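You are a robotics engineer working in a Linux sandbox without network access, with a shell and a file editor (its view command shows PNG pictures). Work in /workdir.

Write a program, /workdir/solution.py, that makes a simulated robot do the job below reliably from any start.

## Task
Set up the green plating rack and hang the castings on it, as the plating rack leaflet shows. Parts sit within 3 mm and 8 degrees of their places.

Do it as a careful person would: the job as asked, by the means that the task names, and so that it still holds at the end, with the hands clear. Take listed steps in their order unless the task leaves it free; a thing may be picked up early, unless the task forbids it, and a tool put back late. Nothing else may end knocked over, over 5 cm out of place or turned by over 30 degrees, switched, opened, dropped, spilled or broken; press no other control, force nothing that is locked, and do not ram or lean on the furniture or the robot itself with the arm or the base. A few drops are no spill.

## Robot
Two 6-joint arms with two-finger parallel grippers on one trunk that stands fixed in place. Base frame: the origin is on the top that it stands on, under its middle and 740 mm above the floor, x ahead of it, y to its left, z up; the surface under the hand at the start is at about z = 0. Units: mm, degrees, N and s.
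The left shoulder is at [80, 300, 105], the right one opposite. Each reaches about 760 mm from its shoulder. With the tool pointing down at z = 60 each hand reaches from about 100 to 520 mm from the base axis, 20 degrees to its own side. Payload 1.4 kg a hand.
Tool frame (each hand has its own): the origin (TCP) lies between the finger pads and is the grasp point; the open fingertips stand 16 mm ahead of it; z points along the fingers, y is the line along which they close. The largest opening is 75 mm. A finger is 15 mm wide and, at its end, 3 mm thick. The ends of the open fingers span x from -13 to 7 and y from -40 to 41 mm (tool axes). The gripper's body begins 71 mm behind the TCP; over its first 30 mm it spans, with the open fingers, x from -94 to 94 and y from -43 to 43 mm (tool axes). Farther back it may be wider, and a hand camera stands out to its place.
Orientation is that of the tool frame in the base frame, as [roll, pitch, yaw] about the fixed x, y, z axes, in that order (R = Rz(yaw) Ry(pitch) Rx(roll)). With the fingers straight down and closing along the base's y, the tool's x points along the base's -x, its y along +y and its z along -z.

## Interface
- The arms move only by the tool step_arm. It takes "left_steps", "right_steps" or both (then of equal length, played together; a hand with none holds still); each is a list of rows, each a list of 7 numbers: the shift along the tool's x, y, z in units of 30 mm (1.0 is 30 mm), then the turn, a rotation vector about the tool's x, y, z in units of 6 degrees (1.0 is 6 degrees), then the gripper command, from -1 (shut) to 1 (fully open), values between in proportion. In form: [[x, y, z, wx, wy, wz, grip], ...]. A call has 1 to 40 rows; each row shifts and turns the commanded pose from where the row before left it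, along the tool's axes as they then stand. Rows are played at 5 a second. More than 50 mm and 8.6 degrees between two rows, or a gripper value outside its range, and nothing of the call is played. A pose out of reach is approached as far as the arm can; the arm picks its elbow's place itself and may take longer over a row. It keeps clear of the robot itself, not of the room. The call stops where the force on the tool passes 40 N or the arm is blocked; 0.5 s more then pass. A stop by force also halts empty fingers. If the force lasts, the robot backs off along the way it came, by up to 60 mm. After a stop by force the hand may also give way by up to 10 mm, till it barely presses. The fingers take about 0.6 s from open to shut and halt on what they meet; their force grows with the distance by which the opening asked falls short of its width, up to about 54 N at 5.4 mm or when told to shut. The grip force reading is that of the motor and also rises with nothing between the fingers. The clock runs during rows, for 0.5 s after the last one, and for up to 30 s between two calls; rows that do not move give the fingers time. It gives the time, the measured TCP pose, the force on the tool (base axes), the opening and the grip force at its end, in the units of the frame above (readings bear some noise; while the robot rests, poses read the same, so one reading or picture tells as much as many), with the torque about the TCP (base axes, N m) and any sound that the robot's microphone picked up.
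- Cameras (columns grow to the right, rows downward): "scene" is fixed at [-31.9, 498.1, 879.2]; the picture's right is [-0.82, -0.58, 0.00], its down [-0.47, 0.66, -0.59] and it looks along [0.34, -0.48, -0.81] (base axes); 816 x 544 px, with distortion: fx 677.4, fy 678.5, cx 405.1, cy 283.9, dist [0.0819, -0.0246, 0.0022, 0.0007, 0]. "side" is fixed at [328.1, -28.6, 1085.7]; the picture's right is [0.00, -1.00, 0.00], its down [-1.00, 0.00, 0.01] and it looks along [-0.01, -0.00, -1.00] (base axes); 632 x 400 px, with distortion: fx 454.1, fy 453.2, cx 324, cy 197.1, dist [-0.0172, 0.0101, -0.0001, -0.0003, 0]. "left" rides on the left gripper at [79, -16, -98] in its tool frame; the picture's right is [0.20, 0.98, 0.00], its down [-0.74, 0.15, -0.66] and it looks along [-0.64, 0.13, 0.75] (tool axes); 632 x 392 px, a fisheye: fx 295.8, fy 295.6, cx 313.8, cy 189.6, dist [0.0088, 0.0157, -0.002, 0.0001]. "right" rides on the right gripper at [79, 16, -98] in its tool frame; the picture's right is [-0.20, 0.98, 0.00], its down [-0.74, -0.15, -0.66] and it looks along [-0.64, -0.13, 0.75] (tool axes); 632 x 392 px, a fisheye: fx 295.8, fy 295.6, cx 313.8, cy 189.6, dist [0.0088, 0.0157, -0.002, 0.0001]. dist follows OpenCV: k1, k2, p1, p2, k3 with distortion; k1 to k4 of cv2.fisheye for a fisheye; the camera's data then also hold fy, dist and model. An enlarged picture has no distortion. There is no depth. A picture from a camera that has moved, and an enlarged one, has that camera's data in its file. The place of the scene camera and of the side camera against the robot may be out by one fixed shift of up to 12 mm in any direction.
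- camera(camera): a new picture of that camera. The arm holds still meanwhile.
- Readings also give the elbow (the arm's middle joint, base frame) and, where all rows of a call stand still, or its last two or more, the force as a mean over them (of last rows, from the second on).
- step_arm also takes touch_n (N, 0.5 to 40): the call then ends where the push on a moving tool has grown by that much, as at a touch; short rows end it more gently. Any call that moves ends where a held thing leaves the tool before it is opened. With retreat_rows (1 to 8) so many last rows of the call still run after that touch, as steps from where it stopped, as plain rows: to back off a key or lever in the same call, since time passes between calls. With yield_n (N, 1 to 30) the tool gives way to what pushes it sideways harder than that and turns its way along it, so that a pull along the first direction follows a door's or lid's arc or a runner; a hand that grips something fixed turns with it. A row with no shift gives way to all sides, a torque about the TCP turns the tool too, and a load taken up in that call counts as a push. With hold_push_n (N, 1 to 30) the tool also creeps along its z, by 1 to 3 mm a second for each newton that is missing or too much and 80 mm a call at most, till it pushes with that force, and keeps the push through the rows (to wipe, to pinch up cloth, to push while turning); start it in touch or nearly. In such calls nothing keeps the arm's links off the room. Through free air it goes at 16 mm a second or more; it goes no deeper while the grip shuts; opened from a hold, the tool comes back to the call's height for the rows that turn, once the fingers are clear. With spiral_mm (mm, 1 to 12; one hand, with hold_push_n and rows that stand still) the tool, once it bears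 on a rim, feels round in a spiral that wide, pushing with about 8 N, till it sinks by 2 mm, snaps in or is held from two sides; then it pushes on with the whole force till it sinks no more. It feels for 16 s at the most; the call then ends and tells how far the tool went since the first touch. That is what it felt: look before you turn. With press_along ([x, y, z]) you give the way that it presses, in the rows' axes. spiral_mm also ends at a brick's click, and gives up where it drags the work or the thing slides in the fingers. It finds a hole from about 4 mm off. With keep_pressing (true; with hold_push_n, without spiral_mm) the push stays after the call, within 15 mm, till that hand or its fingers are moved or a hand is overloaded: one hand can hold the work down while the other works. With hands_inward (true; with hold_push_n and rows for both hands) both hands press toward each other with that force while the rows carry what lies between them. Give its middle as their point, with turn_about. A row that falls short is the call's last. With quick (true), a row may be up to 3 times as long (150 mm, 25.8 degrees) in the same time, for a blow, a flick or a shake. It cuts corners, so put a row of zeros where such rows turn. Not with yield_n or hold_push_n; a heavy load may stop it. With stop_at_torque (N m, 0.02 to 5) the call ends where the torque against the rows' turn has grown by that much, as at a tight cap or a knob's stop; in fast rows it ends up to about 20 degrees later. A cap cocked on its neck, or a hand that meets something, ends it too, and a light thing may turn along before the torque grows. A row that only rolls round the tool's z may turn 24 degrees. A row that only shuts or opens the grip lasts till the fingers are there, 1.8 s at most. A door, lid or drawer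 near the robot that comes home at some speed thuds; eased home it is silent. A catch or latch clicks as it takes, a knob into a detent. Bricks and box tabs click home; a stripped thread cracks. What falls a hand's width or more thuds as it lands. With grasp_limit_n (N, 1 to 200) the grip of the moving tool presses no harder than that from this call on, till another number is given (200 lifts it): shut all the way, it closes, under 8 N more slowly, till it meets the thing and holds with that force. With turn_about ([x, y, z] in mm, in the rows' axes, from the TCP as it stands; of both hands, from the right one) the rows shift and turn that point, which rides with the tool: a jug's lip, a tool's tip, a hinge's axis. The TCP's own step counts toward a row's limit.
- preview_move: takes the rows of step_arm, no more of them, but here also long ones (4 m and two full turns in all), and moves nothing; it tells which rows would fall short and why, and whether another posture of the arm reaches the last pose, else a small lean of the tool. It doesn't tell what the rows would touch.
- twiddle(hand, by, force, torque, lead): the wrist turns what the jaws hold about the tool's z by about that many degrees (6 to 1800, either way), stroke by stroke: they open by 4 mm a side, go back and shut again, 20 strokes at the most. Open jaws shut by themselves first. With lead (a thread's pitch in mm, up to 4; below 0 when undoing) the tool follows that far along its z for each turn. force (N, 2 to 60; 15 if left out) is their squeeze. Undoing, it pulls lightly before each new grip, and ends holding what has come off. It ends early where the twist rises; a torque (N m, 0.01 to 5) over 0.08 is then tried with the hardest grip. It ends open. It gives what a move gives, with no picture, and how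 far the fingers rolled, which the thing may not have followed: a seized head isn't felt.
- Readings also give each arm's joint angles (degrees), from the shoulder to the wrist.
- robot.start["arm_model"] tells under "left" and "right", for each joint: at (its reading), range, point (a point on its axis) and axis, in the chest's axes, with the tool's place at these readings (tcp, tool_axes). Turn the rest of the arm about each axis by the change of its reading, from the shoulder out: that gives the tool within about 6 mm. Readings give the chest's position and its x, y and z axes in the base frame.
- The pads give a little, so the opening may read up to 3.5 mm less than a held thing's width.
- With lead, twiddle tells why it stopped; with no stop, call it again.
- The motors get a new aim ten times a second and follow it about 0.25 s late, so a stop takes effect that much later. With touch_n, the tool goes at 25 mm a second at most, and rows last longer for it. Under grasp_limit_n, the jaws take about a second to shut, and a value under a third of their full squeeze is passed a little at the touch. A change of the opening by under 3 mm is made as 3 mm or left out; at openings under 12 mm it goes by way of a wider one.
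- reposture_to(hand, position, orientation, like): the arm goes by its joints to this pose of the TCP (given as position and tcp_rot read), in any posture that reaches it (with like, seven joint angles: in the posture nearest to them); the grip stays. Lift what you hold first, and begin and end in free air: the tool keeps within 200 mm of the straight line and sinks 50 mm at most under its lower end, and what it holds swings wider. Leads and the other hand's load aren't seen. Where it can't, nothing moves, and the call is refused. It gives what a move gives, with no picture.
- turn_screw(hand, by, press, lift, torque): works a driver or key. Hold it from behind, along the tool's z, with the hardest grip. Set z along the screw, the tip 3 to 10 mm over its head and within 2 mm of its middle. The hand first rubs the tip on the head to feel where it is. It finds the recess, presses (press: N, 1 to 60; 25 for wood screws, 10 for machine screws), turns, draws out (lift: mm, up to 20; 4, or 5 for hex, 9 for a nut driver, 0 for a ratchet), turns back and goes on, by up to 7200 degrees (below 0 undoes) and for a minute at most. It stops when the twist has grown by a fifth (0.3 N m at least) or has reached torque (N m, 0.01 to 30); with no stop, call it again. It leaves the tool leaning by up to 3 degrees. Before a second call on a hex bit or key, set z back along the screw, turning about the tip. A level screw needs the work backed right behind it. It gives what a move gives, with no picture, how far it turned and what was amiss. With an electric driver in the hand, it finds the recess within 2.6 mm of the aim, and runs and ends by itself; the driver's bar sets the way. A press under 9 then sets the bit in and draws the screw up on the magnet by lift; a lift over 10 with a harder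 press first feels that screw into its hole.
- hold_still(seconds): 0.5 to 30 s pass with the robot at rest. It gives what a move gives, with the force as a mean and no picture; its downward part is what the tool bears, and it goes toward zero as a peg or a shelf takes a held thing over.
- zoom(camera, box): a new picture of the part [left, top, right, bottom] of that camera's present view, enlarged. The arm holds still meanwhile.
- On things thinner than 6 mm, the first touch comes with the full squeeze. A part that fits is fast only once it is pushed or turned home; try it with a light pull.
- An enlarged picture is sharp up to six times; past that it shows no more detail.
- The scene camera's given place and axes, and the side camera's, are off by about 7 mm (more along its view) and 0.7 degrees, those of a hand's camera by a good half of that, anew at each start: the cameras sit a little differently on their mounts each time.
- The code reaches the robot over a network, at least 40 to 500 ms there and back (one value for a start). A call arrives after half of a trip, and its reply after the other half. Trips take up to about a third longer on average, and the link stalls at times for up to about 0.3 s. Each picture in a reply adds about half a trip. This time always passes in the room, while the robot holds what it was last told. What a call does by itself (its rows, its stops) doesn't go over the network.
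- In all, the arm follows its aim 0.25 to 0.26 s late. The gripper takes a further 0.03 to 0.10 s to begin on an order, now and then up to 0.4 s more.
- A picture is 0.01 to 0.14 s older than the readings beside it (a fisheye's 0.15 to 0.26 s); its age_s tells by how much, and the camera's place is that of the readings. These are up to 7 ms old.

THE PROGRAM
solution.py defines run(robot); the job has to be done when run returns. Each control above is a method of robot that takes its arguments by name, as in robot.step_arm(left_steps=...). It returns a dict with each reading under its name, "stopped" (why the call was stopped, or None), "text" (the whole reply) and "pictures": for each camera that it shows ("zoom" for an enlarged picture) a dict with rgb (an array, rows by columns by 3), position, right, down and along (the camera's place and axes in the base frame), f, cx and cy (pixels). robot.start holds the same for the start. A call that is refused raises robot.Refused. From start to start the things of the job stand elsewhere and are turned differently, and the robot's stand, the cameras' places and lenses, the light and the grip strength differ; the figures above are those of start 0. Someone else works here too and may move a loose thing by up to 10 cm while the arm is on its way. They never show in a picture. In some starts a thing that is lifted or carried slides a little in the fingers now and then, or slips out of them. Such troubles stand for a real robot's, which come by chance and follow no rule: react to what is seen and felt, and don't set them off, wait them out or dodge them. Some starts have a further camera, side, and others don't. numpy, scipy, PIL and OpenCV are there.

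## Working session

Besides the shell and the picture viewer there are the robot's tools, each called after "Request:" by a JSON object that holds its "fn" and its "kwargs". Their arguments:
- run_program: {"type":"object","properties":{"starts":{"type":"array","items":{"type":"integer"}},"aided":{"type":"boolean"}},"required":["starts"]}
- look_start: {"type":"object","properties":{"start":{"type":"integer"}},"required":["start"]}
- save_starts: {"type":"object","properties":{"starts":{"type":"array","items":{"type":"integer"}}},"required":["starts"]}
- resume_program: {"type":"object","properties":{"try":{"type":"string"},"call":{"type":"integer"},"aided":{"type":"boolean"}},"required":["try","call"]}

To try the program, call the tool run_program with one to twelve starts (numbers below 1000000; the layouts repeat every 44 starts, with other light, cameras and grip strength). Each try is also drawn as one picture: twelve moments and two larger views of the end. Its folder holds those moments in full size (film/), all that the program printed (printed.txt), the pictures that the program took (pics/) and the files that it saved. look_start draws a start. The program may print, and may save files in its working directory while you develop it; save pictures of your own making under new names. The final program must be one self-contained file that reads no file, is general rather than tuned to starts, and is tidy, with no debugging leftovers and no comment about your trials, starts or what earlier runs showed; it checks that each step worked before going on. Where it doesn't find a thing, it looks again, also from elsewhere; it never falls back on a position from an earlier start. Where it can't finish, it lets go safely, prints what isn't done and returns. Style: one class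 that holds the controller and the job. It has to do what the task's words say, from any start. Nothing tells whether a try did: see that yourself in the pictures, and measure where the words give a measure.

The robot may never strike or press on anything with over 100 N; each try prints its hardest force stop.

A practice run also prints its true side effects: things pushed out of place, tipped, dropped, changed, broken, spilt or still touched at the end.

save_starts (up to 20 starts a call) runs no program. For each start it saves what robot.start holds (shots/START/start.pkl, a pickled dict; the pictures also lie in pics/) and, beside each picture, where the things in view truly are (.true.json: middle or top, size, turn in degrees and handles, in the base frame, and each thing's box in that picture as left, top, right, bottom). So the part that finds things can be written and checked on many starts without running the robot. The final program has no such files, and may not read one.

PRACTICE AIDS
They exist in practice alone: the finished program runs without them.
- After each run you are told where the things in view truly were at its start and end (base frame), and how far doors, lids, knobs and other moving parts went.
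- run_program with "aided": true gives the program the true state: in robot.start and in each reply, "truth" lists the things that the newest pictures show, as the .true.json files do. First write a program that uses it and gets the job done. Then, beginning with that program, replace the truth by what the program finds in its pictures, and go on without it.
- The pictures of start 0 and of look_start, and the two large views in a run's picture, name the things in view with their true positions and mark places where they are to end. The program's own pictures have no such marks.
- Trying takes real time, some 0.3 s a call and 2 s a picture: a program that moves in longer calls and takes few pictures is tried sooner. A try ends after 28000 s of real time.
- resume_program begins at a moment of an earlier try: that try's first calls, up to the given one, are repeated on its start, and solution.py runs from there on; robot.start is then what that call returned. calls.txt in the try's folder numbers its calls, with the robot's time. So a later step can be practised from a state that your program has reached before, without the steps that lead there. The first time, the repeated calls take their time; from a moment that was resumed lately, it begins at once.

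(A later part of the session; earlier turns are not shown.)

```bash
cd /workdir && cat src/p2.py
```

```text
# ---------------------------------------------------------------- fitting shapes to pictures
# A view is a picture without distortion: rgb, f, centre, the camera's pose, and a mask of what the robot hides.

EDGE_STRENGTH = {'green': .03, 'copper': .035, 'gold': .035, 'silver': .018, 'pale': .02, 'dark': .03}


def pixels(view, local):
    return local[..., :2] / np.maximum(local[..., 2:], 1) * view.f + view.centre


def project(view, points):
    return pixels(view, apply(inv(view.pose), points))


def ground(view, pixel, height):
    """Where the ray through a pixel is at that height."""
    ray = view.pose[:3, :3] @ np.r_[pixel - view.centre, view.f]
    return view.pose[:3, 3] + ray * (height - view.pose[2, 3]) / min(ray[2], -1e-3)


def sample(image, at, outside=0):
    return cv2.remap(image, at.astype(np.float32), None, cv2.INTER_LINEAR, borderValue=outside)


def paint(view, hulls, pose=np.eye(4), mask=None):
    """Marks the pixels that these hulls cover."""
    mask = np.zeros(view.rgb.shape[:2], np.uint8) if mask is None else mask
    local = apply(inv(view.pose) @ pose, hulls)
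    corners = np.clip(pixels(view, local[local[..., 2].max(1) > 20]), -2e4, 2e4)
    for hull in (corners * 8).round().astype(np.int32):
        cv2.fillConvexPoly(mask, cv2.convexHull(hull), 1, cv2.LINE_8, 3)
    return mask


def grown(mask, by):
    return cv2.dilate(mask, np.ones((2 * int(by) + 1,) * 2, np.uint8))


def tint(view, colour):
    """A picture that is the brighter the more a pixel has of this colour."""
    if colour not in view.cache:
        red, green, blue = cv2.split(cv2.GaussianBlur(view.rgb.astype(np.float32), (0, 0), .9))
        if colour == 'green':
            value = (green - np.maximum(red, blue)) / (green + 30)
        elif colour in ('copper', 'gold'):
            value = (red - blue) / (red + blue + 25)
        elif colour == 'silver':
            value = np.log(red + green + blue + 90) + 2 * (blue - red) / (red + blue + 100)
        else:
            value = np.log(red + green + blue + 90) * (-1 if colour == 'dark' else 1)
        view.cache[colour] = value
    return view.cache[colour]


def edge_response(view, colour, at, normals):
    """How well the picture shows, at each pixel in `at`, an edge of that colour with that row's normal (1: just)."""
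    if ('slope', colour) not in view.cache:
        value = tint(view, colour) / (-8 * EDGE_STRENGTH[colour])
        view.cache['slope', colour] = np.dstack([cv2.Sobel(value, -1, 1, 0), cv2.Sobel(value, -1, 0, 1)])
    slope = sample(view.cache['slope', colour], at)
    nx, ny = normals.astype(np.float32).T[:, :, None]
    across, along = slope[..., 0] * nx + slope[..., 1] * ny, slope[..., 1] * nx - slope[..., 0] * ny
    return (abs(across) if colour == 'silver' else across) - .8 * abs(along)


def outline(view, shape, pose, hidden):
    """The visible points of a shape's outline: in its own frame, as pixels, with their outward normals."""
    to_camera = inv(view.pose) @ pose
    edges = shape.edges
    normals = unit(np.cross(edges[:, 3:6], edges[:, :3] - inv(to_camera)[:3, 3]))
    edges, normals = np.vstack([edges, edges]), np.vstack([normals, -normals])
    keep = ((normals * edges[:, 6:9]).sum(1) >= 0) & ((normals * edges[:, 9:12]).sum(1) >= 0)
    points = (edges[:, :3] + normals * edges[:, 12:])[keep]
    normals = unit(normals[keep] @ to_camera[:2, :3].T)
    local = apply(to_camera, points)
    at = pixels(view, local)
    keep = np.nonzero((local[:, 2] > 20) & (at > 5).all(1) & (at < np.subtract(hidden.shape[::-1], 6)).all(1))[0]
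    covered = paint(view, shape.hulls, pose, hidden.copy())
    for step in (1.7, 3.5):
        probe = (at[keep] + step * normals[keep]).round().astype(int)
        keep = keep[covered[probe[:, 1], probe[:, 0]] == 0]
    return points[keep], at[keep], normals[keep]


def sensitivity(view, pose, points, normals):
    """How far each point's pixel moves along its normal for a small motion of the shape."""
    to_camera = inv(view.pose) @ pose
    local = apply(to_camera, points)
    rows = np.c_[normals, -(normals * local[:, :2]).sum(1) / local[:, 2]] * view.f / local[:, 2:] @ to_camera[:3, :3]
    return np.c_[rows, np.radians(np.cross(points, rows))]


def slide(view, shape, pose, cov, hidden):
    """Moves a pose, within what its covariance allows, by the shift in the picture that suits its outline best."""
    points, at, normals = outline(view, shape, pose, hidden)
    if len(points) < 12:
        return 0., pose
    moves = sensitivity(view, pose, np.tile(points.mean(0), (2, 1)), np.eye(2))
    blur = moves @ cov @ moves.T + np.eye(2)
    reach = np.minimum(np.ceil(1.5 * np.sqrt(np.diag(blur))), 45)
    shifts = 2 * np.mgrid[-reach[0]:reach[0] + 1, -reach[1]:reach[1] + 1].transpose(1, 2, 0)
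    some = slice(None, None, 1 + len(at) // 160)
    response = edge_response(view, shape.colour, at[some, None] + shifts.reshape(-1, 2), normals[some])
    score = cv2.GaussianBlur(np.clip(response, 0, 1.5).mean(0).reshape(shifts.shape[:2]), (0, 0), .8)
    score = score * np.exp(-.03 * (shifts @ inv(blur) * shifts).sum(-1))
    return score.max(), pose @ frame(*cov @ moves.T @ inv(blur) @ shifts.reshape(-1, 2)[score.argmax()])


def nearest_edges(view, colour, at, normals, reach):
    """For each outline pixel, how far along its normal the likeliest edge lies, and whether there is one."""
    steps = np.arange(-reach - 1., reach + 2)
    response = edge_response(view, colour, at[:, None] + steps[:, None] * normals[:, None], normals)
    before, here, after = response[:, :-2], response[:, 1:-1], response[:, 2:]
    merit = ((here >= before) & (here > after) & (here > 1)) * np.sqrt(abs(here)) * np.exp(-(steps[1:-1] / reach) ** 2)
    best = np.arange(len(at)), merit.argmax(1)
    bend = np.minimum(before[best] - 2 * here[best] + after[best], -1e-6)
    return steps[1:-1][best[1]] + np.clip((before[best] - after[best]) / (2 * bend), -.5, .5), merit[best] > 0


def fit(view, shape, guess, cov, hidden, reaches=(12, 9, 7, 5, 4, 3), start=None):
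    """Fits a shape's pose to a view.  The score is the share of its visible outline that lies on an edge."""
    pose = slide(view, shape, guess, cov, hidden)[1] if start is None else start
    prior = information = inv(cov)
    for reach in reaches:
        points, at, normals = outline(view, shape, pose, hidden)
        count = len(points)
        if count < 12:
            return Bag(pose=guess, cov=cov, score=0., count=count)
        offsets, found = nearest_edges(view, shape.colour, at, normals, reach)
        points, normals, targets = points[found], normals[found], (at + offsets[:, None] * normals)[found]
        for _ in range(3):
            misses = ((targets - project(view, apply(pose, points))) * normals).sum(1)
            weights = (3 / reach) ** 2 / (1 + (4 * misses / reach) ** 2) / 2
            rows = sensitivity(view, pose, points, normals)
            information = rows.T @ (rows * weights[:, None]) + prior
            pull = rows.T @ (weights * misses) - prior @ twist(inv(guess) @ pose)
            pose = pose @ frame(*np.linalg.solve(information, pull))
    return Bag(pose=pose, cov=inv(information), score=(abs(misses) < 1.5).sum() / count, count=count)


def best_fit(view, shape, guesses, sigmas, hidden):
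    """The best fit from several guesses, each uncertain by `sigmas` in upright axes."""
    starts = []
    for guess in guesses:
        cov = spread(sigmas, inv(guess) @ frame(*guess[:3, 3]))
        starts.append((*slide(view, shape, guess, cov, hidden), guess, cov))
    starts.sort(key=lambda start: -start[0])
    fits = [fit(view, shape, guess, cov, hidden, start=pose) for _, pose, guess, cov in starts[:4]]
    return max(fits, key=lambda found: found.score * found.count / (found.count + 30))


def support(view, shape, pose, hidden):
    """How strongly the picture shows a shape's outline just where it is."""
    _, at, normals = outline(view, shape, pose, hidden)
    if len(at) < 8:
        return 0.
    near = at[:, None] + np.arange(-1.5, 1.6)[:, None] * normals[:, None]
    return np.clip(edge_response(view, shape.colour, near, normals).max(1), 0, 2).mean()


def rack_guesses(view):
    """Level poses at which the rack's frame covers the most green."""
    blur = 4 * view.f / max(250, norm(view.pose[:3, 3] - [350, 0, 100]))
    green = cv2.resize((tint(view, 'green') > .12).astype(np.uint8), None, fx=.5, fy=.5)
    green = cv2.morphologyEx(green, cv2.MORPH_TOPHAT, np.ones((2 * int(2.5 * blur) + 1,) * 2, np.uint8))
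    nearness = np.pad(np.exp(-np.square(cv2.distanceTransform(1 - green, cv2.DIST_L2, 3) / blur)), 1)
    places = np.mgrid[150:600:9., -500:500:9., 0:1].reshape(3, -1).T
    to_camera, guesses = inv(view.pose), []
    for yaw in range(0, 360, 6):
        points = apply(to_camera @ frame(rz=yaw), SHAPES['frame'].balls[::7, :3])
        at = pixels(view, points + (places @ to_camera[:3, :3].T)[:, None]) / 2 + 1.5
        at = np.clip(at, 0, np.subtract(nearness.shape[::-1], 1)).astype(int)
        score = nearness[at[..., 1], at[..., 0]].mean(1)
        guesses.append((score.max(), frame(*places[score.argmax()], rz=yaw)))
    return [pose for _, pose in sorted(guesses, key=lambda guess: -guess[0])[:4]]


def table_and_clutter(view):
    """The pixels that show the bare table, and those that show something light or coloured on it."""
    smooth = cv2.GaussianBlur(np.dstack([tint(view, 'pale'), 4 * tint(view, 'copper')]), (0, 0), 1.)
    slope = np.sqrt((cv2.Sobel(smooth, -1, 1, 0) ** 2 + cv2.Sobel(smooth, -1, 0, 1) ** 2).sum(-1)) / 8
    near = (paint(view, [CORNERS * [180, 420, 0] + [270, 0, 0]]) > 0) & (view.hidden == 0)
    calm = (slope < max(.011, 1.8 * np.median(slope[near]))) & (view.hidden == 0)
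    off = smooth - np.median(smooth[near & calm], 0)
    light, colour = off[..., 0], abs(off[..., 1])
    labels, count = ndimage.label(ndimage.binary_opening(calm & (colour < .2) & (abs(light + .07) < .33), np.ones((5, 5))))
    typical = np.bincount(labels[near & (abs(light) < .13) & (colour < .08)], minlength=count + 1)
    bare = ndimage.binary_dilation((typical > 50)[labels] & (labels > 0), iterations=2)
    return bare, ~bare & ((light > -.1) | (colour > .1) & (light > -.35))


def blobs(view, mask, height):
    """The patches of a mask as they would lie at that height: middle, heading, length, width and mean colour."""
    count, labels, stats, _ = cv2.connectedComponentsWithStats(
        cv2.morphologyEx(mask.astype(np.uint8), cv2.MORPH_CLOSE, np.ones((3, 3), np.uint8)))
    for label in range(1, count):
        if stats[label, cv2.CC_STAT_AREA] < 20:
            continue
        rows, columns = np.nonzero(labels == label)
        rays = np.c_[np.c_[columns, rows] - view.centre, np.full(len(rows), view.f)] @ view.pose[:3, :3].T
        if (unit(rays)[:, 2] > -.3).any():
            continue
        spots = view.pose[:2, 3] + rays[:, :2] * (height - view.pose[2, 3]) / rays[:, 2:]
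        middle, sides, angle = cv2.minAreaRect(spots.astype(np.float32))
        yield Bag(middle=np.r_[middle, height], heading=angle + 90 * (sides[1] > sides[0]), length=max(sides),
                  width=min(sides), rgb=view.rgb[rows, columns].mean(0))
```

```bash
cd /workdir && cat src/p3.py
```

```text
# ---------------------------------------------------------------- the job's parts, seats and grasps

def seats():
    """The leaflet's steps in order: each part's kind and its pose in the rack's frame."""
    bars = [frame(x, 0, top - POCKET_DEPTH + 9) for x, top in POCKETS]
    steps = [('bar', pose) for pose in bars]
    for (kind, radius), bar in zip(RADIUS.items(), bars[::-1]):
        steps += [(kind, bar @ frame(-13.5, y, -7 - np.sqrt((radius - WALL) ** 2 - 2.5 ** 2))) for y in PRONGS[::-1]]
    steps += [('hook', frame(POST_X, y, POST_TOP + 6.9)) for y in (POST_Y, -POST_Y)]
    return [Bag(kind=kind, pose=pose, thing=None) for kind, pose in steps]


def resting(kind):
    """The ways in which a part lies on a level top, the usual one first."""
    if kind in RADIUS:
        return [frame(z=RADIUS[kind]), frame(z=3.5, ry=90)]
    if kind == 'hook':
        return [frame(z=6.5, rx=96), frame(z=6.5, rx=-96)]
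    return [frame(z=9), frame(z=3, ry=90), frame(z=8, ry=-50)]


def grasp(at, tilt, pad_x, pad_z, width, cost):
    """A tool pose in a part's frame: down on to `at`, tilted toward its x, with that spot of the pads on it."""
    pose = at @ frame(ry=180 - tilt) @ frame(-pad_x, 0, -pad_z)
    return Bag(pose=pose, key=pose.tobytes(), width=width, cost=cost)


def grasps(kind):
    if kind in RADIUS:
        deep = (1, 12) if kind == 'medium hoop' else (.5, 11)
        ways = [(tilt, *deep) for tilt in (39, 33, 46, 56, 25, 12, 0, -15)] + [(70, -1.5, 14.2), (80, -.5, 14), (90, 1, 13.7)]
        return [grasp(np.eye(4), *way, 2 * RADIUS[kind], abs(way[0] - 39) / 10) for way in ways]
    if kind == 'bar':
        return [grasp(frame(0, end * along, 0, rz=-90 * end), tilt, 1, 12, 6, abs(tilt - 14) / 15 + (60 - along) / 10)
                for along in (60, 45) for tilt in (14, 24, 4, 34, -10) for end in (1, -1)]
    return [grasp(frame(rx=90 * face) @ frame(rz=90 * face * end), tilt, 1 + 1.5 * end, 13, 11.8, abs(tilt + 20) / 15)
            for tilt in (-20, -10, 0, 15) for face in (1, -1) for end in (1, -1)]


def likenesses(kind):
    """The turns that leave a part as it is."""
    if kind not in RADIUS:
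        return np.eye(4)[None]
    return np.array([frame(rz=flip) @ frame(rx=roll) for flip in (0, 180) for roll in range(0, 360, 9)])


PARTS = ['bar', *RADIUS, 'hook']
GRASPS = {kind: grasps(kind) for kind in PARTS}
TURNING_GRASPS = [grasp(frame(z=2, rz=way), tilt, 1.5, 12, 11.8, abs(tilt - 45) / 15)
                  for tilt in (45, 35, 60) for way in (0, 90, -90, 180)]
LIKENESSES = {kind: likenesses(kind) for kind in PARTS}
TRAY_SLOTS = [(kind, frame(x, y, 5 + RADIUS[kind])) for kind, y in (('medium hoop', -3.8), ('large hoop', 52.2))
              for x in (-60, -20, 20, 60)]

SPARE_OPENING = 14.
BACK_OFF = 36.
GOOD_SCORE = {'green': .55, 'copper': .55, 'gold': .5, 'silver': .35}
PARKED = np.array([0., -25, 110, 80, 0, 0])
MAST = np.array([[0, 0, z, 48 if z < 60 else 32] for z in range(0, 760, 30)], float)
# An arm's errors: joint offsets, sag and play, then the tool's pose and the foot's place.
ARM_SIGMAS = np.r_[[2.] * 6, [.15] * 6, [.12] * 6, [1.5] * 3, [.4] * 3, [3.] * 3]
ARM_GUESS = np.r_[[0.] * 12, [-.14, -.04, -.04, -.12, -.14, -.18], [0.] * 9]
LEAST_STEP = np.array([.12, .35, .25, .15, .15, .15])  # friction lets no joint move by less
MAP_LOW, MAP_HIGH, MAP_CELL = np.array([-40, -800]), np.array([800, 800]), 4


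def cheapest(options):
    return min(options, key=lambda option: option.cost, default=None)


class Setback(Exception):
    """A step did not work out; the job looks again and goes on."""


class PlatingRackJob:
    def __init__(self, robot):
        self.robot = robot
        self.lenses = dict(robot.start['pictures'])
        self.fixed = {name: self.given_pose(lens) for name, lens in self.lenses.items() if name in ('scene', 'side')}
        size = len(ARM_GUESS)
        self.arms = [self.new_arm('left', 1, slice(0, size)), self.new_arm('right', -1, slice(size, 2 * size))]
        self.read(robot.start)
        self.errors = np.r_[ARM_GUESS, ARM_GUESS, 0, 0, 0]  # those of both arms, then the rack's x, y and heading
        self.errors_cov = np.diag(np.square(np.r_[ARM_SIGMAS, ARM_SIGMAS, 15, 15, 2]))
        self.seats = seats()
        self.rack = Bag(kind='frame', pose=np.eye(4), seat=None)
        self.things = []
        self.overviews = []
        self.clutter_depth = np.full((MAP_HIGH - MAP_LOW) // MAP_CELL, -200., np.float32)
        self.clutter_tall = np.zeros(self.clutter_depth.shape, bool)

    @staticmethod
    def given_pose(lens):
        pose = frame(*lens['position'])
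        pose[:3, :3] = Rotation.from_matrix(np.array([lens['right'], lens['down'], lens['along']]).T).as_matrix()
        return pose

    def new_arm(self, name, side, part):
        start = self.robot.start
        tool = frame(*start[name + '_position'])
        tool[:3, :3] = Rotation.from_euler('xyz', start[name + '_tcp_rot'], degrees=True).as_matrix()
        q = angles_for(side, tool)
        lag = np.c_[[.42, .6, .7, .75, .75, .7], [0, .06, .06, .15, .15, 0], np.zeros((6, 2))]
        return Bag(name=name, side=side, part=part, q=q, aim=q.copy(), play=np.zeros(6), grip=75., opening=75.,
                   mount=inv(tool) @ self.given_pose(self.lenses[name]), mount_cov=spread([2.2, 2.2, 4.5, .2, .2, .3]),
                   trim=np.eye(4), lag=lag, lag_cov=np.tile(np.diag(np.square([.2, .04, .15, .05])), (6, 1, 1)),
                   held=None, hold=None, width=0., in_step=False, way_out=[])

    # ------------------------------------------------------------ moving an arm

    def read(self, reply):
        for arm in self.arms:
            told = np.array(reply[arm.name + '_joint angles'])[[0, 1, 3, 4, 5, 6]]
            q = (told - [0, 0, 0, 0, 90, 0]) * [-arm.side, 1, 1, 1, -arm.side, -arm.side]
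            frames = chain(arm.side, q)
            rows = jacobian(frames, frames[-1, :3, 3])[:3]
            q += rows.T @ np.linalg.solve(rows @ rows.T + np.eye(3), reply[arm.name + '_position'] - frames[-1, :3, 3])
            arm.play = np.clip(arm.play + np.where(abs(q - arm.q) > .08, q - arm.q, 0) / .18, -1, 1)
            arm.q, arm.opening = q, reply[arm.name + '_gripper_width']

    def tool_pose(self, arm, q=None, errors=None):
        """Where the tool truly is, now or at the joint readings q."""
        q, play = (arm.q, arm.play) if q is None else (q, 0)
        own = (self.errors if errors is None else errors)[arm.part]
        true = q + own[:6] + own[6:12] * gravity(chain(arm.side, q)) + own[12:18] * play
        return frame(*own[24:]) @ chain(arm.side, true)[-1] @ frame(*own[18:24]) @ arm.trim

    def solve(self, arm, pose):
        """The joint readings at which the tool truly has this pose."""
        q = ideal = angles_for(arm.side, pose)
        for _ in range(3):
            if leeway(q) > -10:
                q = q + ideal - angles_for(arm.side, self.tool_pose(arm, q))
        return q

    @staticmethod
    def lag_terms(arm, q, way):
        load = gravity(chain(arm.side, q))
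        return np.c_[way, way * abs(load), np.ones(6), load]

    def lag(self, arm, q, way):
        """How far each joint comes to rest behind its command."""
        return (self.lag_terms(arm, q, way) * arm.lag).sum(1)

    def learn_lag(self, arm, moved):
        terms = self.lag_terms(arm, arm.q, np.sign(moved))
        for joint in np.nonzero(abs(moved) > .6)[0]:
            cov, row = arm.lag_cov[joint], terms[joint]
            cov += np.diag(np.square([.01, .002, .03, .003]))
            gain = cov @ row / (row @ cov @ row + .12 ** 2)
            arm.lag[joint] += gain * np.clip(arm.aim[joint] - arm.q[joint] - row @ arm.lag[joint], -.6, .6)
            cov -= np.outer(gain, row @ cov)

    def play_rows(self, arm, aims, **options):
        poses = [chain(arm.side, q)[-1] for q in [arm.aim] + aims]
        rows = [[*map(float, twist(inv(a) @ b) / [30, 30, 30, 6, 6, 6]), arm.grip / 37.5 - 1]
                for a, b in zip(poses, poses[1:])]
        for first in range(0, len(rows), 40):
            reply = self.robot.step_arm(**{arm.name + '_steps': rows[first:first + 40]}, **options)
            self.read(reply)
            arm.aim = aims[first:first + 40][-1]
            if reply['stopped'] or 'short' in reply['text']:
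                arm.aim, arm.in_step = arm.q.copy(), False
                raise Setback(f"the {arm.name} arm stopped: {reply['stopped'] or 'a row fell short'}")

    def drive(self, arm, path, pace=30., free=True):
        """Moves smoothly through these joint readings, by up to `pace` mm a row, aiming ahead by the joints' lag."""
        aims, lengths, q, moved = [arm.aim], [0.], arm.q, np.zeros(6)
        for target in path:
            moving, way = abs(target - q) > .6 * LEAST_STEP, np.sign(target - q)
            slack = np.maximum(0, way * (q + .7 * self.lag(arm, q, way) - aims[-1]))
            aims.append(aims[-1] + moving * way * slack)
            aims.append(np.clip(np.where(moving, target + self.lag(arm, target, way), aims[-1]), LOWEST, HIGHEST))
            moved, q = np.where(moving, target - q, moved), np.where(moving, target, q)
        for a, b in zip(aims, aims[1:]):
            poses = [chain(arm.side, q)[-1] for q in np.linspace(a, b, 7)]
            steps = np.array([twist(inv(c) @ d) for c, d in zip(poses, poses[1:])]) * [1, 1, 1, 5, 5, 5]
            lengths.append(lengths[-1] + 6 * norm(steps.reshape(-1, 3), axis=1).max() + 1e-6)
        times = np.linspace(0, 1, 4 + int(1.5 * lengths[-1] / pace))[1:]
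        along = lengths[-1] * np.r_[times ** 2 * (3 - 2 * times), 1]
        self.play_rows(arm, list(np.array([np.interp(along, lengths, column) for column in np.transpose(aims)]).T))
        if free:
            self.learn_lag(arm, moved)

    def glide(self, arm, poses, pace=8., free=True):
        """Moves the tool through these poses in straight lines."""
        here, path = self.tool_pose(arm), []
        for pose in poses:
            change = twist(inv(here) @ pose)
            shares = np.linspace(0, 1, 2 + int(max(norm(change[:3]) / 30, norm(change[3:]) / 6)))[1:]
            path += [self.solve(arm, here @ frame(*share * change)) for share in shares]
            here = pose
        if leeway(np.array(path)).min() < -1:
            raise Setback(f'out of reach of the {arm.name} arm')
        self.drive(arm, path, pace, free)

    def settle(self, arm, target, about, tolerance, tries=5):
        """Nudges the fewest joints until the tool is at `target`, within a tolerance that holds in the frame `about`."""
        rider, tolerance = inv(target) @ about, np.array(tolerance, float)
        for _ in range(tries):
            here = self.tool_pose(arm) @ rider
            miss = twist(inv(here) @ about) / tolerance
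            if abs(miss).max() < 1:
                return
            rows = np.kron(np.eye(2), here[:3, :3].T) @ jacobian(chain(arm.side, arm.q), here[:3, 3]) / tolerance[:, None]
            choices = [(miss @ miss, np.zeros(6))]
            for used in list(itertools.product((False, True), repeat=6))[1:]:
                step = np.linalg.lstsq(rows * used, miss, rcond=None)[0] * used
                step = np.sign(step) * np.maximum(abs(step), LEAST_STEP)
                choices.append((np.sum((miss - rows @ step) ** 2) + np.sum((rows * used * LEAST_STEP / 2.5) ** 2), step))
            step = min(choices, key=lambda choice: choice[0])[1]
            if not step.any():
                return
            step = step - self.errors[arm.part][12:18] * (np.sign(step) - arm.play) * (step != 0)
            self.drive(arm, [arm.q + step], 5., free=False)

    def set_grip(self, arm, opening):
        arm.grip = float(np.clip(opening, 0, 75))
        self.play_rows(arm, [arm.aim] * 3)

    def get_in_step(self, arm):
        """Gives the arm a command that is known exactly, since rows only count from the last one."""
        if not arm.in_step:
            aim = np.clip(arm.q, LOWEST + 2, HIGHEST - 2)
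            pose = chain(arm.side, aim)[-1]
            turned = Rotation.from_matrix(pose[:3, :3]).as_euler('xyz', degrees=True)
            self.read(self.robot.reposture_to(hand=arm.name, position=pose[:3, 3].tolist(), orientation=turned.tolist()))
            arm.aim, arm.in_step = aim, True

    # ------------------------------------------------------------ keeping clear

    def body_balls(self, arm, q, tool, opening):
        hand = hand_balls(arm.side, round(opening))
        return np.vstack([np.c_[apply(tool, hand[:, :3]), hand[:, 3]], link_balls(chain(arm.side, q))[10:]])

    def robot_balls(self, arms):
        """Coarse balls that cover the mast and these arms as they stand."""
        balls = [MAST]
        for arm in arms:
            hand = [[-44, y, z] for y in (-30, 30) for z in (-120, -70)] + [[-10, y, -20] for y in (-25, 25)]
            balls += [link_balls(chain(arm.side, arm.q)),
                      np.c_[apply(self.tool_pose(arm), hand + [[30, 0, -115], [80, 0, -108]]), [55] * 4 + [38] * 4]]
        return np.vstack(balls)

    def clutter_gap(self, balls, cautious):
        """The distance to things that are not the job's.  They are taken to slope, or to be sheer if `cautious`."""
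        cell = tuple(np.clip((balls[:, :2] - MAP_LOW) / MAP_CELL + .5, 0, np.subtract(self.clutter_depth.shape, 1))
                     .astype(int).T)
        depth, tall = self.clutter_depth[cell], self.clutter_tall[cell]
        above = np.where(tall, balls[:, 2] - 330 if cautious else (balls[:, 2] - 12 - 1.45 * depth) / 1.76, np.inf)
        return (np.maximum(-depth, np.minimum(above, balls[:, 2] - 22)) - balls[:, 3]).min()

    def gap(self, balls, others, ignored=(), enough=10., cautious=False):
        """The least distance from these balls to the table, the things on it and the balls `others`."""
        gap = min(enough, (balls[:, 2] - balls[:, 3]).min(), self.clutter_gap(balls, cautious))
        low, high = (balls[:, :3] - balls[:, 3:]).min(0), (balls[:, :3] + balls[:, 3:]).max(0)
        others = others[box_distance(others[:, :3] - (low + high) / 2, (high - low) / 2) < others[:, 3] + gap]
        if len(others):
            gap = min(gap, (cdist(balls[:, :3], others[:, :3]) - balls[:, 3:] - others[:, 3]).min())
        for thing in self.things:
            shape = SHAPES[thing.kind]
            middle, size = apply(thing.pose, shape.middle), abs(thing.pose[:3, :3]) @ shape.half + 25
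            if (middle + size > low).all() and (middle - size < high).all() and all(thing is not x for x in ignored):
                gap = gap_to(shape, thing.pose, balls, gap)
        return gap

    def gap_at(self, arm, q, others, cautious):
        tool = self.tool_pose(arm, q)
        balls = self.body_balls(arm, q, tool, max(arm.grip, arm.opening))
        if arm.held:
            load = SHAPES[arm.held.kind].balls
            balls = np.vstack([balls, np.c_[apply(tool @ arm.hold, load[:, :3]), load[:, 3]]])
        return self.gap(balls, others, [arm.held], 16., cautious)

    def route(self, arm, goal, cautious):
        """Joint readings that lead to the goal clear of everything, or None."""
        others = self.robot_balls([other for other in self.arms if other is not arm])
        ends = [arm.q, goal]
        end_gaps = [self.gap_at(arm, q, others, cautious) for q in ends]
        reach = np.array([7., 7, 6, 4, 4, 2.5])  # mm for a degree of each joint
        rng = np.random.default_rng(len(self.things))
        nodes = ends + [q + [0, -lift, fold, 0, 0, 0] for q in ends for lift in (7, 15, 28) for fold in (-10, 0, 18)]
        nodes += [np.r_[q[0], PARKED[1:4] + [0, -raised, 0], q[4:] * roll] for q in ends for raised in (0, 25) for roll in (0, 1)]
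        nodes += [arm.q + (goal - arm.q) * share + rng.normal([0, -15, -5, 0, 0, 0], [12, 14, 18, 15, 12, 15])
                  for share in np.linspace(0, 1, 40)]
        nodes = np.array(ends + [q for q in nodes[2:] if leeway(q) > 3 and q[1] > PARKED[1] - 8
                                 and self.gap_at(arm, q, others, cautious) > 15])
        lengths = cdist(nodes * reach, nodes * reach) + 25
        cleared = set()

        def is_clear(a, b):
            for q in rng.permutation(np.linspace(nodes[a], nodes[b], 2 + int(lengths[a, b] / 18))[1:-1]):
                needed = min(13, *(gap - 2 + norm((q - end) * reach) / 8 for gap, end in zip(end_gaps, ends)))
                if self.gap_at(arm, q, others, cautious) < needed:
                    lengths[a, b] = lengths[b, a] = np.inf
                    return False
            cleared.add((a, b))
            return True

        for _ in range(250):
            following, path = dijkstra(lengths, indices=1, return_predecessors=True)[1], [0]
            if following[0] < 0:
                break
            while path[-1] != 1:
                path.append(following[path[-1]])
            if all(leg in cleared or is_clear(*leg) for leg in zip(path, path[1:])):
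                return list(nodes[path[1:]])
        return None

    def travel(self, arm, goal, grip=None):
        if leeway(goal) < 0:
            raise Setback(f'out of reach of the {arm.name} arm')
        self.get_in_step(arm)
        arm.grip = arm.grip if grip is None else float(grip)
        path = self.route(arm, goal, True) or self.route(arm, goal, False)
        if not path:
            raise Setback(f'no clear way for the {arm.name} arm')
        self.drive(arm, path, 24. if arm.held else 36.)

    def park(self, arm, swing=None):
        """Folds an arm up, facing as near to `swing` as there is room; by default away from the rack."""
        others = self.robot_balls([other for other in self.arms if other is not arm])
        if swing is None:
            toward = self.rack.pose[:2, 3] - np.multiply(JOINTS[0][0][:2], [1, arm.side])
            swing = np.degrees(np.arctan2(toward[1], toward[0])) + 42 * arm.side
        postures = [PARKED + [swing + turn, 0, -raised, 0, 0, 0] for turn in (0, 15, -15, 30, -30) for raised in (0, 25)]
        goal = max(postures, key=lambda q: self.gap_at(arm, q, others, True))
        if abs(goal - arm.q).max() > 4:
            self.travel(arm, goal)
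```

```bash
cd /workdir && cat src/p4.py
```

```text
    # ------------------------------------------------------------ looking

    def camera_pose(self, name):
        if name in self.fixed:
            return self.fixed[name]
        arm = self.arms[name == 'right']
        return self.tool_pose(arm) @ arm.mount

    def raw_pixels(self, name, points):
        """Where points lie in a camera's own, distorted picture, and which of them are inside it."""
        lens, local = self.lenses[name], apply(inv(self.camera_pose(name)), points)
        local[:, 2] = np.maximum(local[:, 2], norm(local[:, :2], axis=1) / (1.1 if name in self.fixed else 5))
        matrix = np.array([[lens['f'], 0, lens['cx']], [0, lens.get('fy', lens['f']), lens['cy']], [0, 0, 1.]])
        dist = np.array(lens.get('dist', np.zeros(5)), float)
        model = cv2.fisheye if len(dist) == 4 else cv2
        at = model.projectPoints(local[:, None], np.zeros(3), np.zeros(3), matrix, dist)[0][:, 0]
        return at, ((at > 0) & (at < lens['rgb'].shape[1::-1])).all(1)

    def take_view(self, name, middle, size, focal_limit=np.inf):
        """An enlarged picture of that part of the camera's own."""
        whole = np.array(self.lenses[name]['rgb'].shape[1::-1])
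        largest = whole if name in self.fixed else whole[[1, 1]]
        size = largest * np.clip((size / largest).max(), whole[0] / 6 / largest[0], 1)
        corner = np.clip(middle - size / 2, 0, whole - size)
        picture = self.robot.zoom(camera=name, box=[int(v) for v in (*corner, *(corner + size))])['pictures']['zoom']
        scale = min(1., focal_limit / picture['f'])
        view = Bag(name=name, rgb=cv2.resize(picture['rgb'], None, fx=scale, fy=scale, interpolation=cv2.INTER_AREA),
                   f=picture['f'] * scale, centre=(np.array([picture['cx'], picture['cy']]) + .5) * scale - .5,
                   pose=self.camera_pose(name), cache={})
        balls = self.robot_balls([arm for arm in self.arms if arm.name != name])
        balls = balls[apply(inv(view.pose), balls[:, :3])[:, 2] > balls[:, 3]]
        spokes = 1.15 * unit(np.vstack([CORNERS, np.eye(3), -np.eye(3)]))
        view.hidden = paint(view, balls[:, None, :3] + balls[:, None, 3:] * spokes)
        for arm in self.arms:
            if arm.name == name:
                view.hidden |= grown(paint(view, hand_shape(arm.opening).hulls, self.tool_pose(arm)), 1 + view.f / 110)
        return view

    def look_at(self, name, points, margin):
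        """A view of these points and so many mm around them."""
        at, inside = self.raw_pixels(name, points)
        if not inside.any():
            inside[:] = True
        distance = np.median(norm(np.asarray(points)[inside] - self.camera_pose(name)[:3, 3], axis=1))
        low, high = at[inside].min(0), at[inside].max(0)
        return self.take_view(name, (low + high) / 2, high - low + 2 * margin * self.lenses[name]['f'] / distance,
                              5 * distance)

    def look_at_thing(self, name, thing, margin):
        return self.look_at(name, apply(thing.pose, SHAPES[thing.kind].balls[:, :3]), margin)

    def wide_views(self, name):
        width, height = self.lenses[name]['rgb'].shape[1::-1]
        middles = [width / 2] if name in self.fixed else [.37 * width, .63 * width]
        return [self.take_view(name, np.array([x, height / 2]), np.array([width, height])) for x in middles]

    def masked(self, view, *shown, margin=2):
        """What the robot and the known things, other than the tray and those `shown`, cover in a view."""
        self.carry_along()
        mask = np.zeros_like(view.hidden)
        for thing in self.things:
            if thing.kind != 'tray' and all(thing is not x for x in shown):
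                paint(view, SHAPES[thing.kind].hulls, thing.pose, mask)
        return grown(mask, margin) | view.hidden

    def carry_along(self):
        """Brings up to date the poses of the rack, of what is on it and of what the hands hold."""
        self.rack.pose = frame(*self.errors[-3:-1], rz=self.errors[-1])
        for thing in self.things:
            if thing.seat:
                thing.pose = self.rack.pose @ thing.on_rack
        for arm in self.arms:
            if arm.held:
                arm.held.pose = self.tool_pose(arm) @ arm.hold

    # ------------------------------------------------------------ the rack as a gauge

    def doubt_rack(self, shift, turn):
        self.errors_cov[-3:, -3:] += np.diag(np.square([shift, shift, turn]))

    def move_rack_to(self, pose):
        self.errors[-3:] = *pose[:2, 3], heading(pose)
        self.doubt_rack(8, 2)
        self.carry_along()

    def find_rack(self):
        """Looks for the frame anywhere on the table."""
        for left, right in ((75, 0), (30, 0), (75, 50)):
            self.park(self.arms[0], left)
            self.park(self.arms[1], right)
            for name in self.fixed:
                wide = self.wide_views(name)[0]
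                guesses = rack_guesses(wide)
                view = self.look_at(name, apply(guesses[0], SHAPES['frame'].balls[:, :3]), 40)
                found = best_fit(view, SHAPES['frame'], guesses, [9, 9, 9, .7, .7, 4], view.hidden)
                if found.score > .5 and found.count > 300:
                    self.move_rack_to(found.pose)
                    return
        raise Setback('the rack is not to be seen')

    def gauge_shape(self):
        """The frame together with the bars that sit in it."""
        frame_shape, bar = SHAPES['frame'], SHAPES['bar']
        shifts = [seat.pose[:3, 3] for seat in self.seats if seat.kind == 'bar' and seat.thing]
        edges = bar.edges[abs(bar.edges[:, 1]) < 96][::2]
        return Bag(edges=np.vstack([frame_shape.edges] + [edges + np.r_[shift, np.zeros(10)] for shift in shifts]),
                   hulls=np.vstack([frame_shape.hulls] + [bar.hulls + shift for shift in shifts]), colour='green')

    def sight_rack(self, arm):
        """Measures the rack with a hand's camera, which corrects both the rack's pose and the arm's errors."""
        arm.trim = np.eye(4)
        at, inside = self.raw_pixels(arm.name, apply(self.rack.pose, SHAPES['frame'].balls[:, :3]))
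        lens = self.lenses[arm.name]
        column = np.clip(at[inside, 0].mean() - lens['cx'], -70, 70) if inside.any() else 0
        view = self.take_view(arm.name, np.array([lens['cx'] + column, lens['cy']]), np.full(2, np.inf))
        shape = self.gauge_shape()
        bars = [seat.thing for seat in self.seats if seat.kind == 'bar']

        def seen(errors):
            return inv(self.tool_pose(arm, errors=errors) @ arm.mount) @ frame(*errors[-3:-1], rz=errors[-1])

        before = self.errors.copy(), self.errors_cov.copy()
        for doubt in ((.2, .05), (6, 2), None):
            if doubt:
                self.doubt_rack(*doubt)
            else:
                self.move_rack_to(best_fit(view, shape, rack_guesses(view), [6, 6, 2, .5, .5, 4],
                                           view.hidden).pose)
            back = inv(seen(self.errors))
            rows = np.array([twist(back @ seen(self.errors + nudge)) / .05 for nudge in .05 * np.eye(len(self.errors))]).T
            cov = rows @ self.errors_cov @ rows.T + spread([.4] * 3 + [.13] * 3, back)
            found = fit(view, shape, self.rack.pose, cov, self.masked(view, self.rack, *bars), (20, 15, 11, 8, 6, 4, 3, 3))
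            change = twist(inv(self.rack.pose) @ found.pose)
            if found.score > .55 and found.count > 80 and change @ inv(cov) @ change < 30:
                gain = self.errors_cov @ rows.T @ inv(cov)
                self.errors += gain @ change
                self.errors_cov -= gain @ (cov - found.cov) @ gain.T
                self.carry_along()
                view.pose = self.rack.pose @ inv(found.pose) @ view.pose
                arm.trim = inv(self.tool_pose(arm)) @ view.pose @ inv(arm.mount)
                return view
        self.errors, self.errors_cov = before
        self.carry_along()
        raise Setback(f'the {arm.name} hand does not see the rack where it was')

    def sight_fingers(self, arm):
        """Measures how a hand's camera sits on it."""
        shape, tool = hand_shape(arm.opening), self.tool_pose(arm)
        view = self.look_at(arm.name, apply(tool, shape.edges[:, :3]), 9)
        carry = carrier(arm.mount)
        cov = carry @ arm.mount_cov @ carry.T
        loose = cov + spread([.2, .2, .6, .05, .05, .05], arm.mount)
        found = fit(view, shape, tool, loose, np.zeros_like(view.hidden), (16, 12, 9, 7, 5, 4, 3))
        if found.score > .5:
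            gain = cov @ inv(loose)
            arm.mount = inv(frame(*gain @ twist(inv(tool) @ found.pose))) @ arm.mount
            arm.mount_cov = inv(carry) @ (cov - gain @ (loose - found.cov) @ gain.T) @ inv(carry).T
        return found.score > .5

    def viewpoints(self, arm):
        """Postures, well clear of everything and unlike each other, from which a hand sees the whole rack."""
        others = self.robot_balls([other for other in self.arms if other is not arm])
        rng, middle, good = np.random.default_rng(0), apply(self.rack.pose, [0, 0, 110]), []
        for q in rng.uniform([-75, -22, 70, 25, -45, -80], [75, 25, 125, 82, 45, 80], (2500, 6)):
            tool = self.tool_pose(arm, q)
            seen = apply(inv(tool @ arm.mount), middle)
            if 230 < norm(seen) < 430 and (abs(seen[:2] / seen[2] - [0, -.15]) < [.45, .25]).all() and seen[2] > 0:
                balls = self.body_balls(arm, q, tool, 75)
                sideways = abs(balls[:, 1] - (middle[1] + 300 * arm.side) / 2).max() - abs(middle[1] - 300 * arm.side) / 2
                if balls[:, 2].min() > 105 and sideways < 90 and balls[:, 0].max() < middle[0] + 30 \
                        and self.gap(balls, others, enough=45) >= 45:
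                    good.append(q)
        chosen = sorted(good, key=lambda q: norm(q - arm.q))[:1]
        while good and len(chosen) < 7:
            chosen.append(max(good, key=lambda q: min(norm(q - taken) for taken in chosen)))
        return chosen

    def calibrate_arm(self, arm):
        sightings = 0
        for q in self.viewpoints(arm):
            try:
                self.travel(arm, q, 75)
                if arm.mount_cov[2, 2] > .5 ** 2:
                    self.sight_fingers(arm)
                self.sight_rack(arm)
                sightings += 1
            except Setback as setback:
                print(setback)
            if sightings == 5:
                break
        self.park(arm)

    def calibrate_fixed_camera(self, name):
        view = self.look_at_thing(name, self.rack, 40)
        cov = spread([8, 8, 10, .6, .6, .6], inv(self.rack.pose) @ view.pose)
        found = fit(view, self.gauge_shape(), self.rack.pose, cov, view.hidden)
        if found.score > .5 and found.count > 200:
            self.fixed[name] = self.rack.pose @ inv(found.pose) @ view.pose

    # ------------------------------------------------------------ finding the loose parts

    def loose(self, kind):
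        return [thing for thing in self.things if thing.kind == kind and not thing.seat]

    def missing(self, kind):
        return sum(seat.kind == kind for seat in self.seats) - sum(thing.kind == kind for thing in self.things)

    def note(self, kind, pose):
        self.things.append(Bag(kind=kind, pose=pose, seat=None, on_rack=None, failures=[]))

    def forget(self, thing):
        self.things = [other for other in self.things if other is not thing]
        if thing.seat:
            thing.seat.thing = None

    def top_under(self, point):
        """The height of the tray, of the rack's plate or of the table at a point."""
        tops = [(tray.pose, [80, 76], 12.) for tray in self.loose('tray')] + [(self.rack.pose, [85, 125], 4.)]
        return next((top for pose, half, top in tops if (abs(apply(inv(pose), point)[:2]) < half).all()), 0.)

    def identify(self, view, kind, blob):
        """The pose in which a part of this kind explains a patch best."""
        shape, hidden, top = SHAPES[kind], self.masked(view), self.top_under(blob.middle)
        pixel, guesses = project(view, blob.middle), []
        if kind == 'bar':
            spare = max(0, 231 - blob.length) / 2
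            turns = [frame(rz=blob.heading + 90) @ frame(y=shift) for shift in {0, -spare, spare}]
        else:
            turns = [frame(rz=yaw) for yaw in range(0, 360 if kind == 'hook' else 180, 15)]
        for number, rest in enumerate(resting(kind)):
            in_slot = kind in RADIUS and number == 0 and top == 12
            for turn in turns[:1] if kind in RADIUS and number else turns:
                pose = frame(z=5 if in_slot else top) @ turn @ rest
                middle = pose[:3, :3] @ shape.edges[:, :3].mean(0) + [0, 0, pose[2, 3]]
                guesses.append(frame(*(ground(view, pixel, middle[2]) - middle)) @ pose)
        found = best_fit(view, shape, guesses, [4, 4, 1, 1.5, 1.5, 3 if kind == 'bar' else 9], hidden)
        if kind == 'bar':
            turned = frame(*found.pose[:3, 3], rz=180) @ frame(*-found.pose[:3, 3]) @ found.pose
            found.pose = max(found.pose, turned, key=lambda pose: support(view, SHAPES['prongs'], pose, hidden))
        return found

    def find_tray(self, wide):
        """Finds the tray by its gold hoops, and the hoops that stand in its slots."""
        if not self.loose('tray'):
            gold = [blob.middle for blob in self.warm_blobs(wide) if blob.gold]
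            gold = np.array([at for at in gold if sum(norm(at - other) < 135 for other in gold) > 2])
            if len(gold) < 3:
                return
            along = np.linalg.svd(gold - gold.mean(0))[2][0]
            middle = ground(wide, project(wide, gold.mean(0)), 22) * [1, 1, 0]
            guesses = [frame(*middle, rz=np.degrees(np.arctan2(along[1], along[0])) + flip) @ frame(shift, 4)
                       for flip in (0, 180) for shift in (0, -20, 20)]
            view = self.look_at(wide.name, apply(guesses[0], SHAPES['tray'].hulls[0]), 25)
            found = best_fit(view, SHAPES['tray'], guesses, [3, 3, .7, .2, .2, 3], self.masked(view))
            if found.score < .35:
                return
            self.note('tray', found.pose @ frame(rz=180 * (apply(inv(found.pose), middle)[1] > 0)))
        tray = self.loose('tray')[0]
        view = self.look_at_thing(wide.name, tray, 25)
        for kind, slot in TRAY_SLOTS:
            guess = tray.pose @ slot
            if self.missing(kind) > 0 and all(norm((hoop.pose - guess)[:3, 3]) > 15 for hoop in self.loose(kind)):
                found = fit(view, SHAPES[kind], guess, spread([1, 1.5, .7, 1, 2, 2]), self.masked(view))
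                if found.score > .35 and found.count > 40:
                    self.note(kind, found.pose)

    def warm_blobs(self, wide):
        found = [blob for blob in blobs(wide, (tint(wide, 'copper') > .22) & (self.masked(wide) == 0), 10)
                 if 14 < blob.length < 110]
        for blob in found:
            red, green, blue = blob.rgb
            blob.gold = green - blue > .56 * (red - blue)
        return found

    def find_parts(self, wide):
        """Adds the parts that a wide view shows and that are not known yet."""
        if self.missing('medium hoop') or self.missing('large hoop'):
            self.find_tray(wide)
        self.map_clutter()
        green = (tint(wide, 'green') > .14) & (self.masked(wide, margin=3) == 0)
        leads = [(blob, ['bar']) for blob in blobs(wide, green, 9) if 110 < blob.length < 300 and blob.width < 60]
        leads += [(blob, ['medium hoop'] if blob.gold else ['ring', 'hook']) for blob in self.warm_blobs(wide)]
        for blob, kinds in sorted(leads, key=lambda lead: self.clutter_at(lead[0].middle)):
            if not any(self.missing(kind) for kind in kinds) or self.clutter_at(blob.middle) > 22:
                continue
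            ends = apply(frame(*blob.middle, rz=blob.heading), CORNERS * [blob.length / 2, blob.width / 2, 0])
            view = self.look_at(wide.name, ends, 35)
            kind, found = max(((kind, self.identify(view, kind, blob)) for kind in kinds), key=lambda x: x[1].score)
            whole = len(outline(view, SHAPES[kind], found.pose, np.zeros_like(view.hidden))[0])
            if found.score > .55 and found.count > .6 * whole and self.missing(kind):
                self.note(kind, found.pose)

    def clutter_at(self, point):
        """How deep a point lies within things that are not the job's."""
        cell = np.round((point[:2] - MAP_LOW) / MAP_CELL).astype(int)
        return self.clutter_depth[tuple(cell)] if ((cell >= 0) & (cell < self.clutter_depth.shape)).all() else np.inf

    def map_clutter(self):
        """Maps where no fixed camera sees the bare table: leaflets, walls and whatever else stands about."""
        cells = np.mgrid[MAP_LOW[0]:MAP_HIGH[0]:MAP_CELL, MAP_LOW[1]:MAP_HIGH[1]:MAP_CELL, 0:1][..., 0].transpose(1, 2, 0)
        bare, taken = np.zeros((2, *cells.shape[:2]), bool)
        for view in self.overviews:
            paint(view, [CORNERS * [88, 128, 5]], self.rack.pose, view.known)
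            for thing in self.things:
                view.known |= grown(paint(view, SHAPES[thing.kind].hulls, thing.pose), 4)
            at = project(view, cells)
            bare |= sample(np.uint8(view.bare), at) > 0
            taken |= sample(np.uint8(view.taken & (view.known == 0)), at) > 0
        clutter = cv2.morphologyEx((taken & ~bare).astype(np.uint8), cv2.MORPH_OPEN, np.ones((2, 2), np.uint8))
        clutter = ndimage.binary_fill_holes(cv2.morphologyEx(clutter, cv2.MORPH_CLOSE, np.ones((5, 5), np.uint8)))
        clutter = ndimage.binary_opening(clutter, np.ones((4, 4)))
        if clutter.any():
            inside = ndimage.distance_transform_edt(clutter) * MAP_CELL
            outside, nearest = ndimage.distance_transform_edt(~clutter, return_indices=True)
            labels = ndimage.label(clutter)[0]
            self.clutter_depth = inside - outside * MAP_CELL
            self.clutter_tall = np.isin(labels, labels[inside > 36])[tuple(nearest)]

    def survey(self, kinds, afresh=False):
        """Looks from one stance of the arms after another until every part of these kinds is known."""
        if afresh:
            self.overviews = []
        stances = [(75, 0, self.fixed), (-45, 45, [*self.fixed, 'left', 'right']), (0, 0, ['left', 'right', *self.fixed]),
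                   (-75, 75, ['left', 'right']), (40, -40, ['left', 'right', *self.fixed])]
        for left, right, names in stances:
            self.park(self.arms[0], left)
            self.park(self.arms[1], right)
            wides = {name: self.wide_views(name) for name in names if name in self.fixed}
            for wide, in wides.values():
                wide.bare, wide.taken = table_and_clutter(wide)
                wide.known = wide.hidden.copy()
                self.overviews = self.overviews[-5:] + [wide]
            for name in names:
                for wide in wides.get(name) or self.wide_views(name):
                    self.find_parts(wide)
                    if not any(self.missing(kind) for kind in kinds):
                        self.map_clutter()
                        return

    def get_ready(self):
        for arm in self.arms:
            self.get_in_step(arm)
            self.sight_fingers(arm)
            self.drive(arm, [arm.q + [0, -22, 0, 0, 0, 0], PARKED - [0, 0, 15, 0, 0, 0], PARKED])
        self.find_rack()
        self.things.append(self.rack)
        for arm in self.arms:
            self.calibrate_arm(arm)
        self.park(self.arms[0], 75)
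        for name in self.fixed:
            self.calibrate_fixed_camera(name)
        self.survey(PARTS)
```

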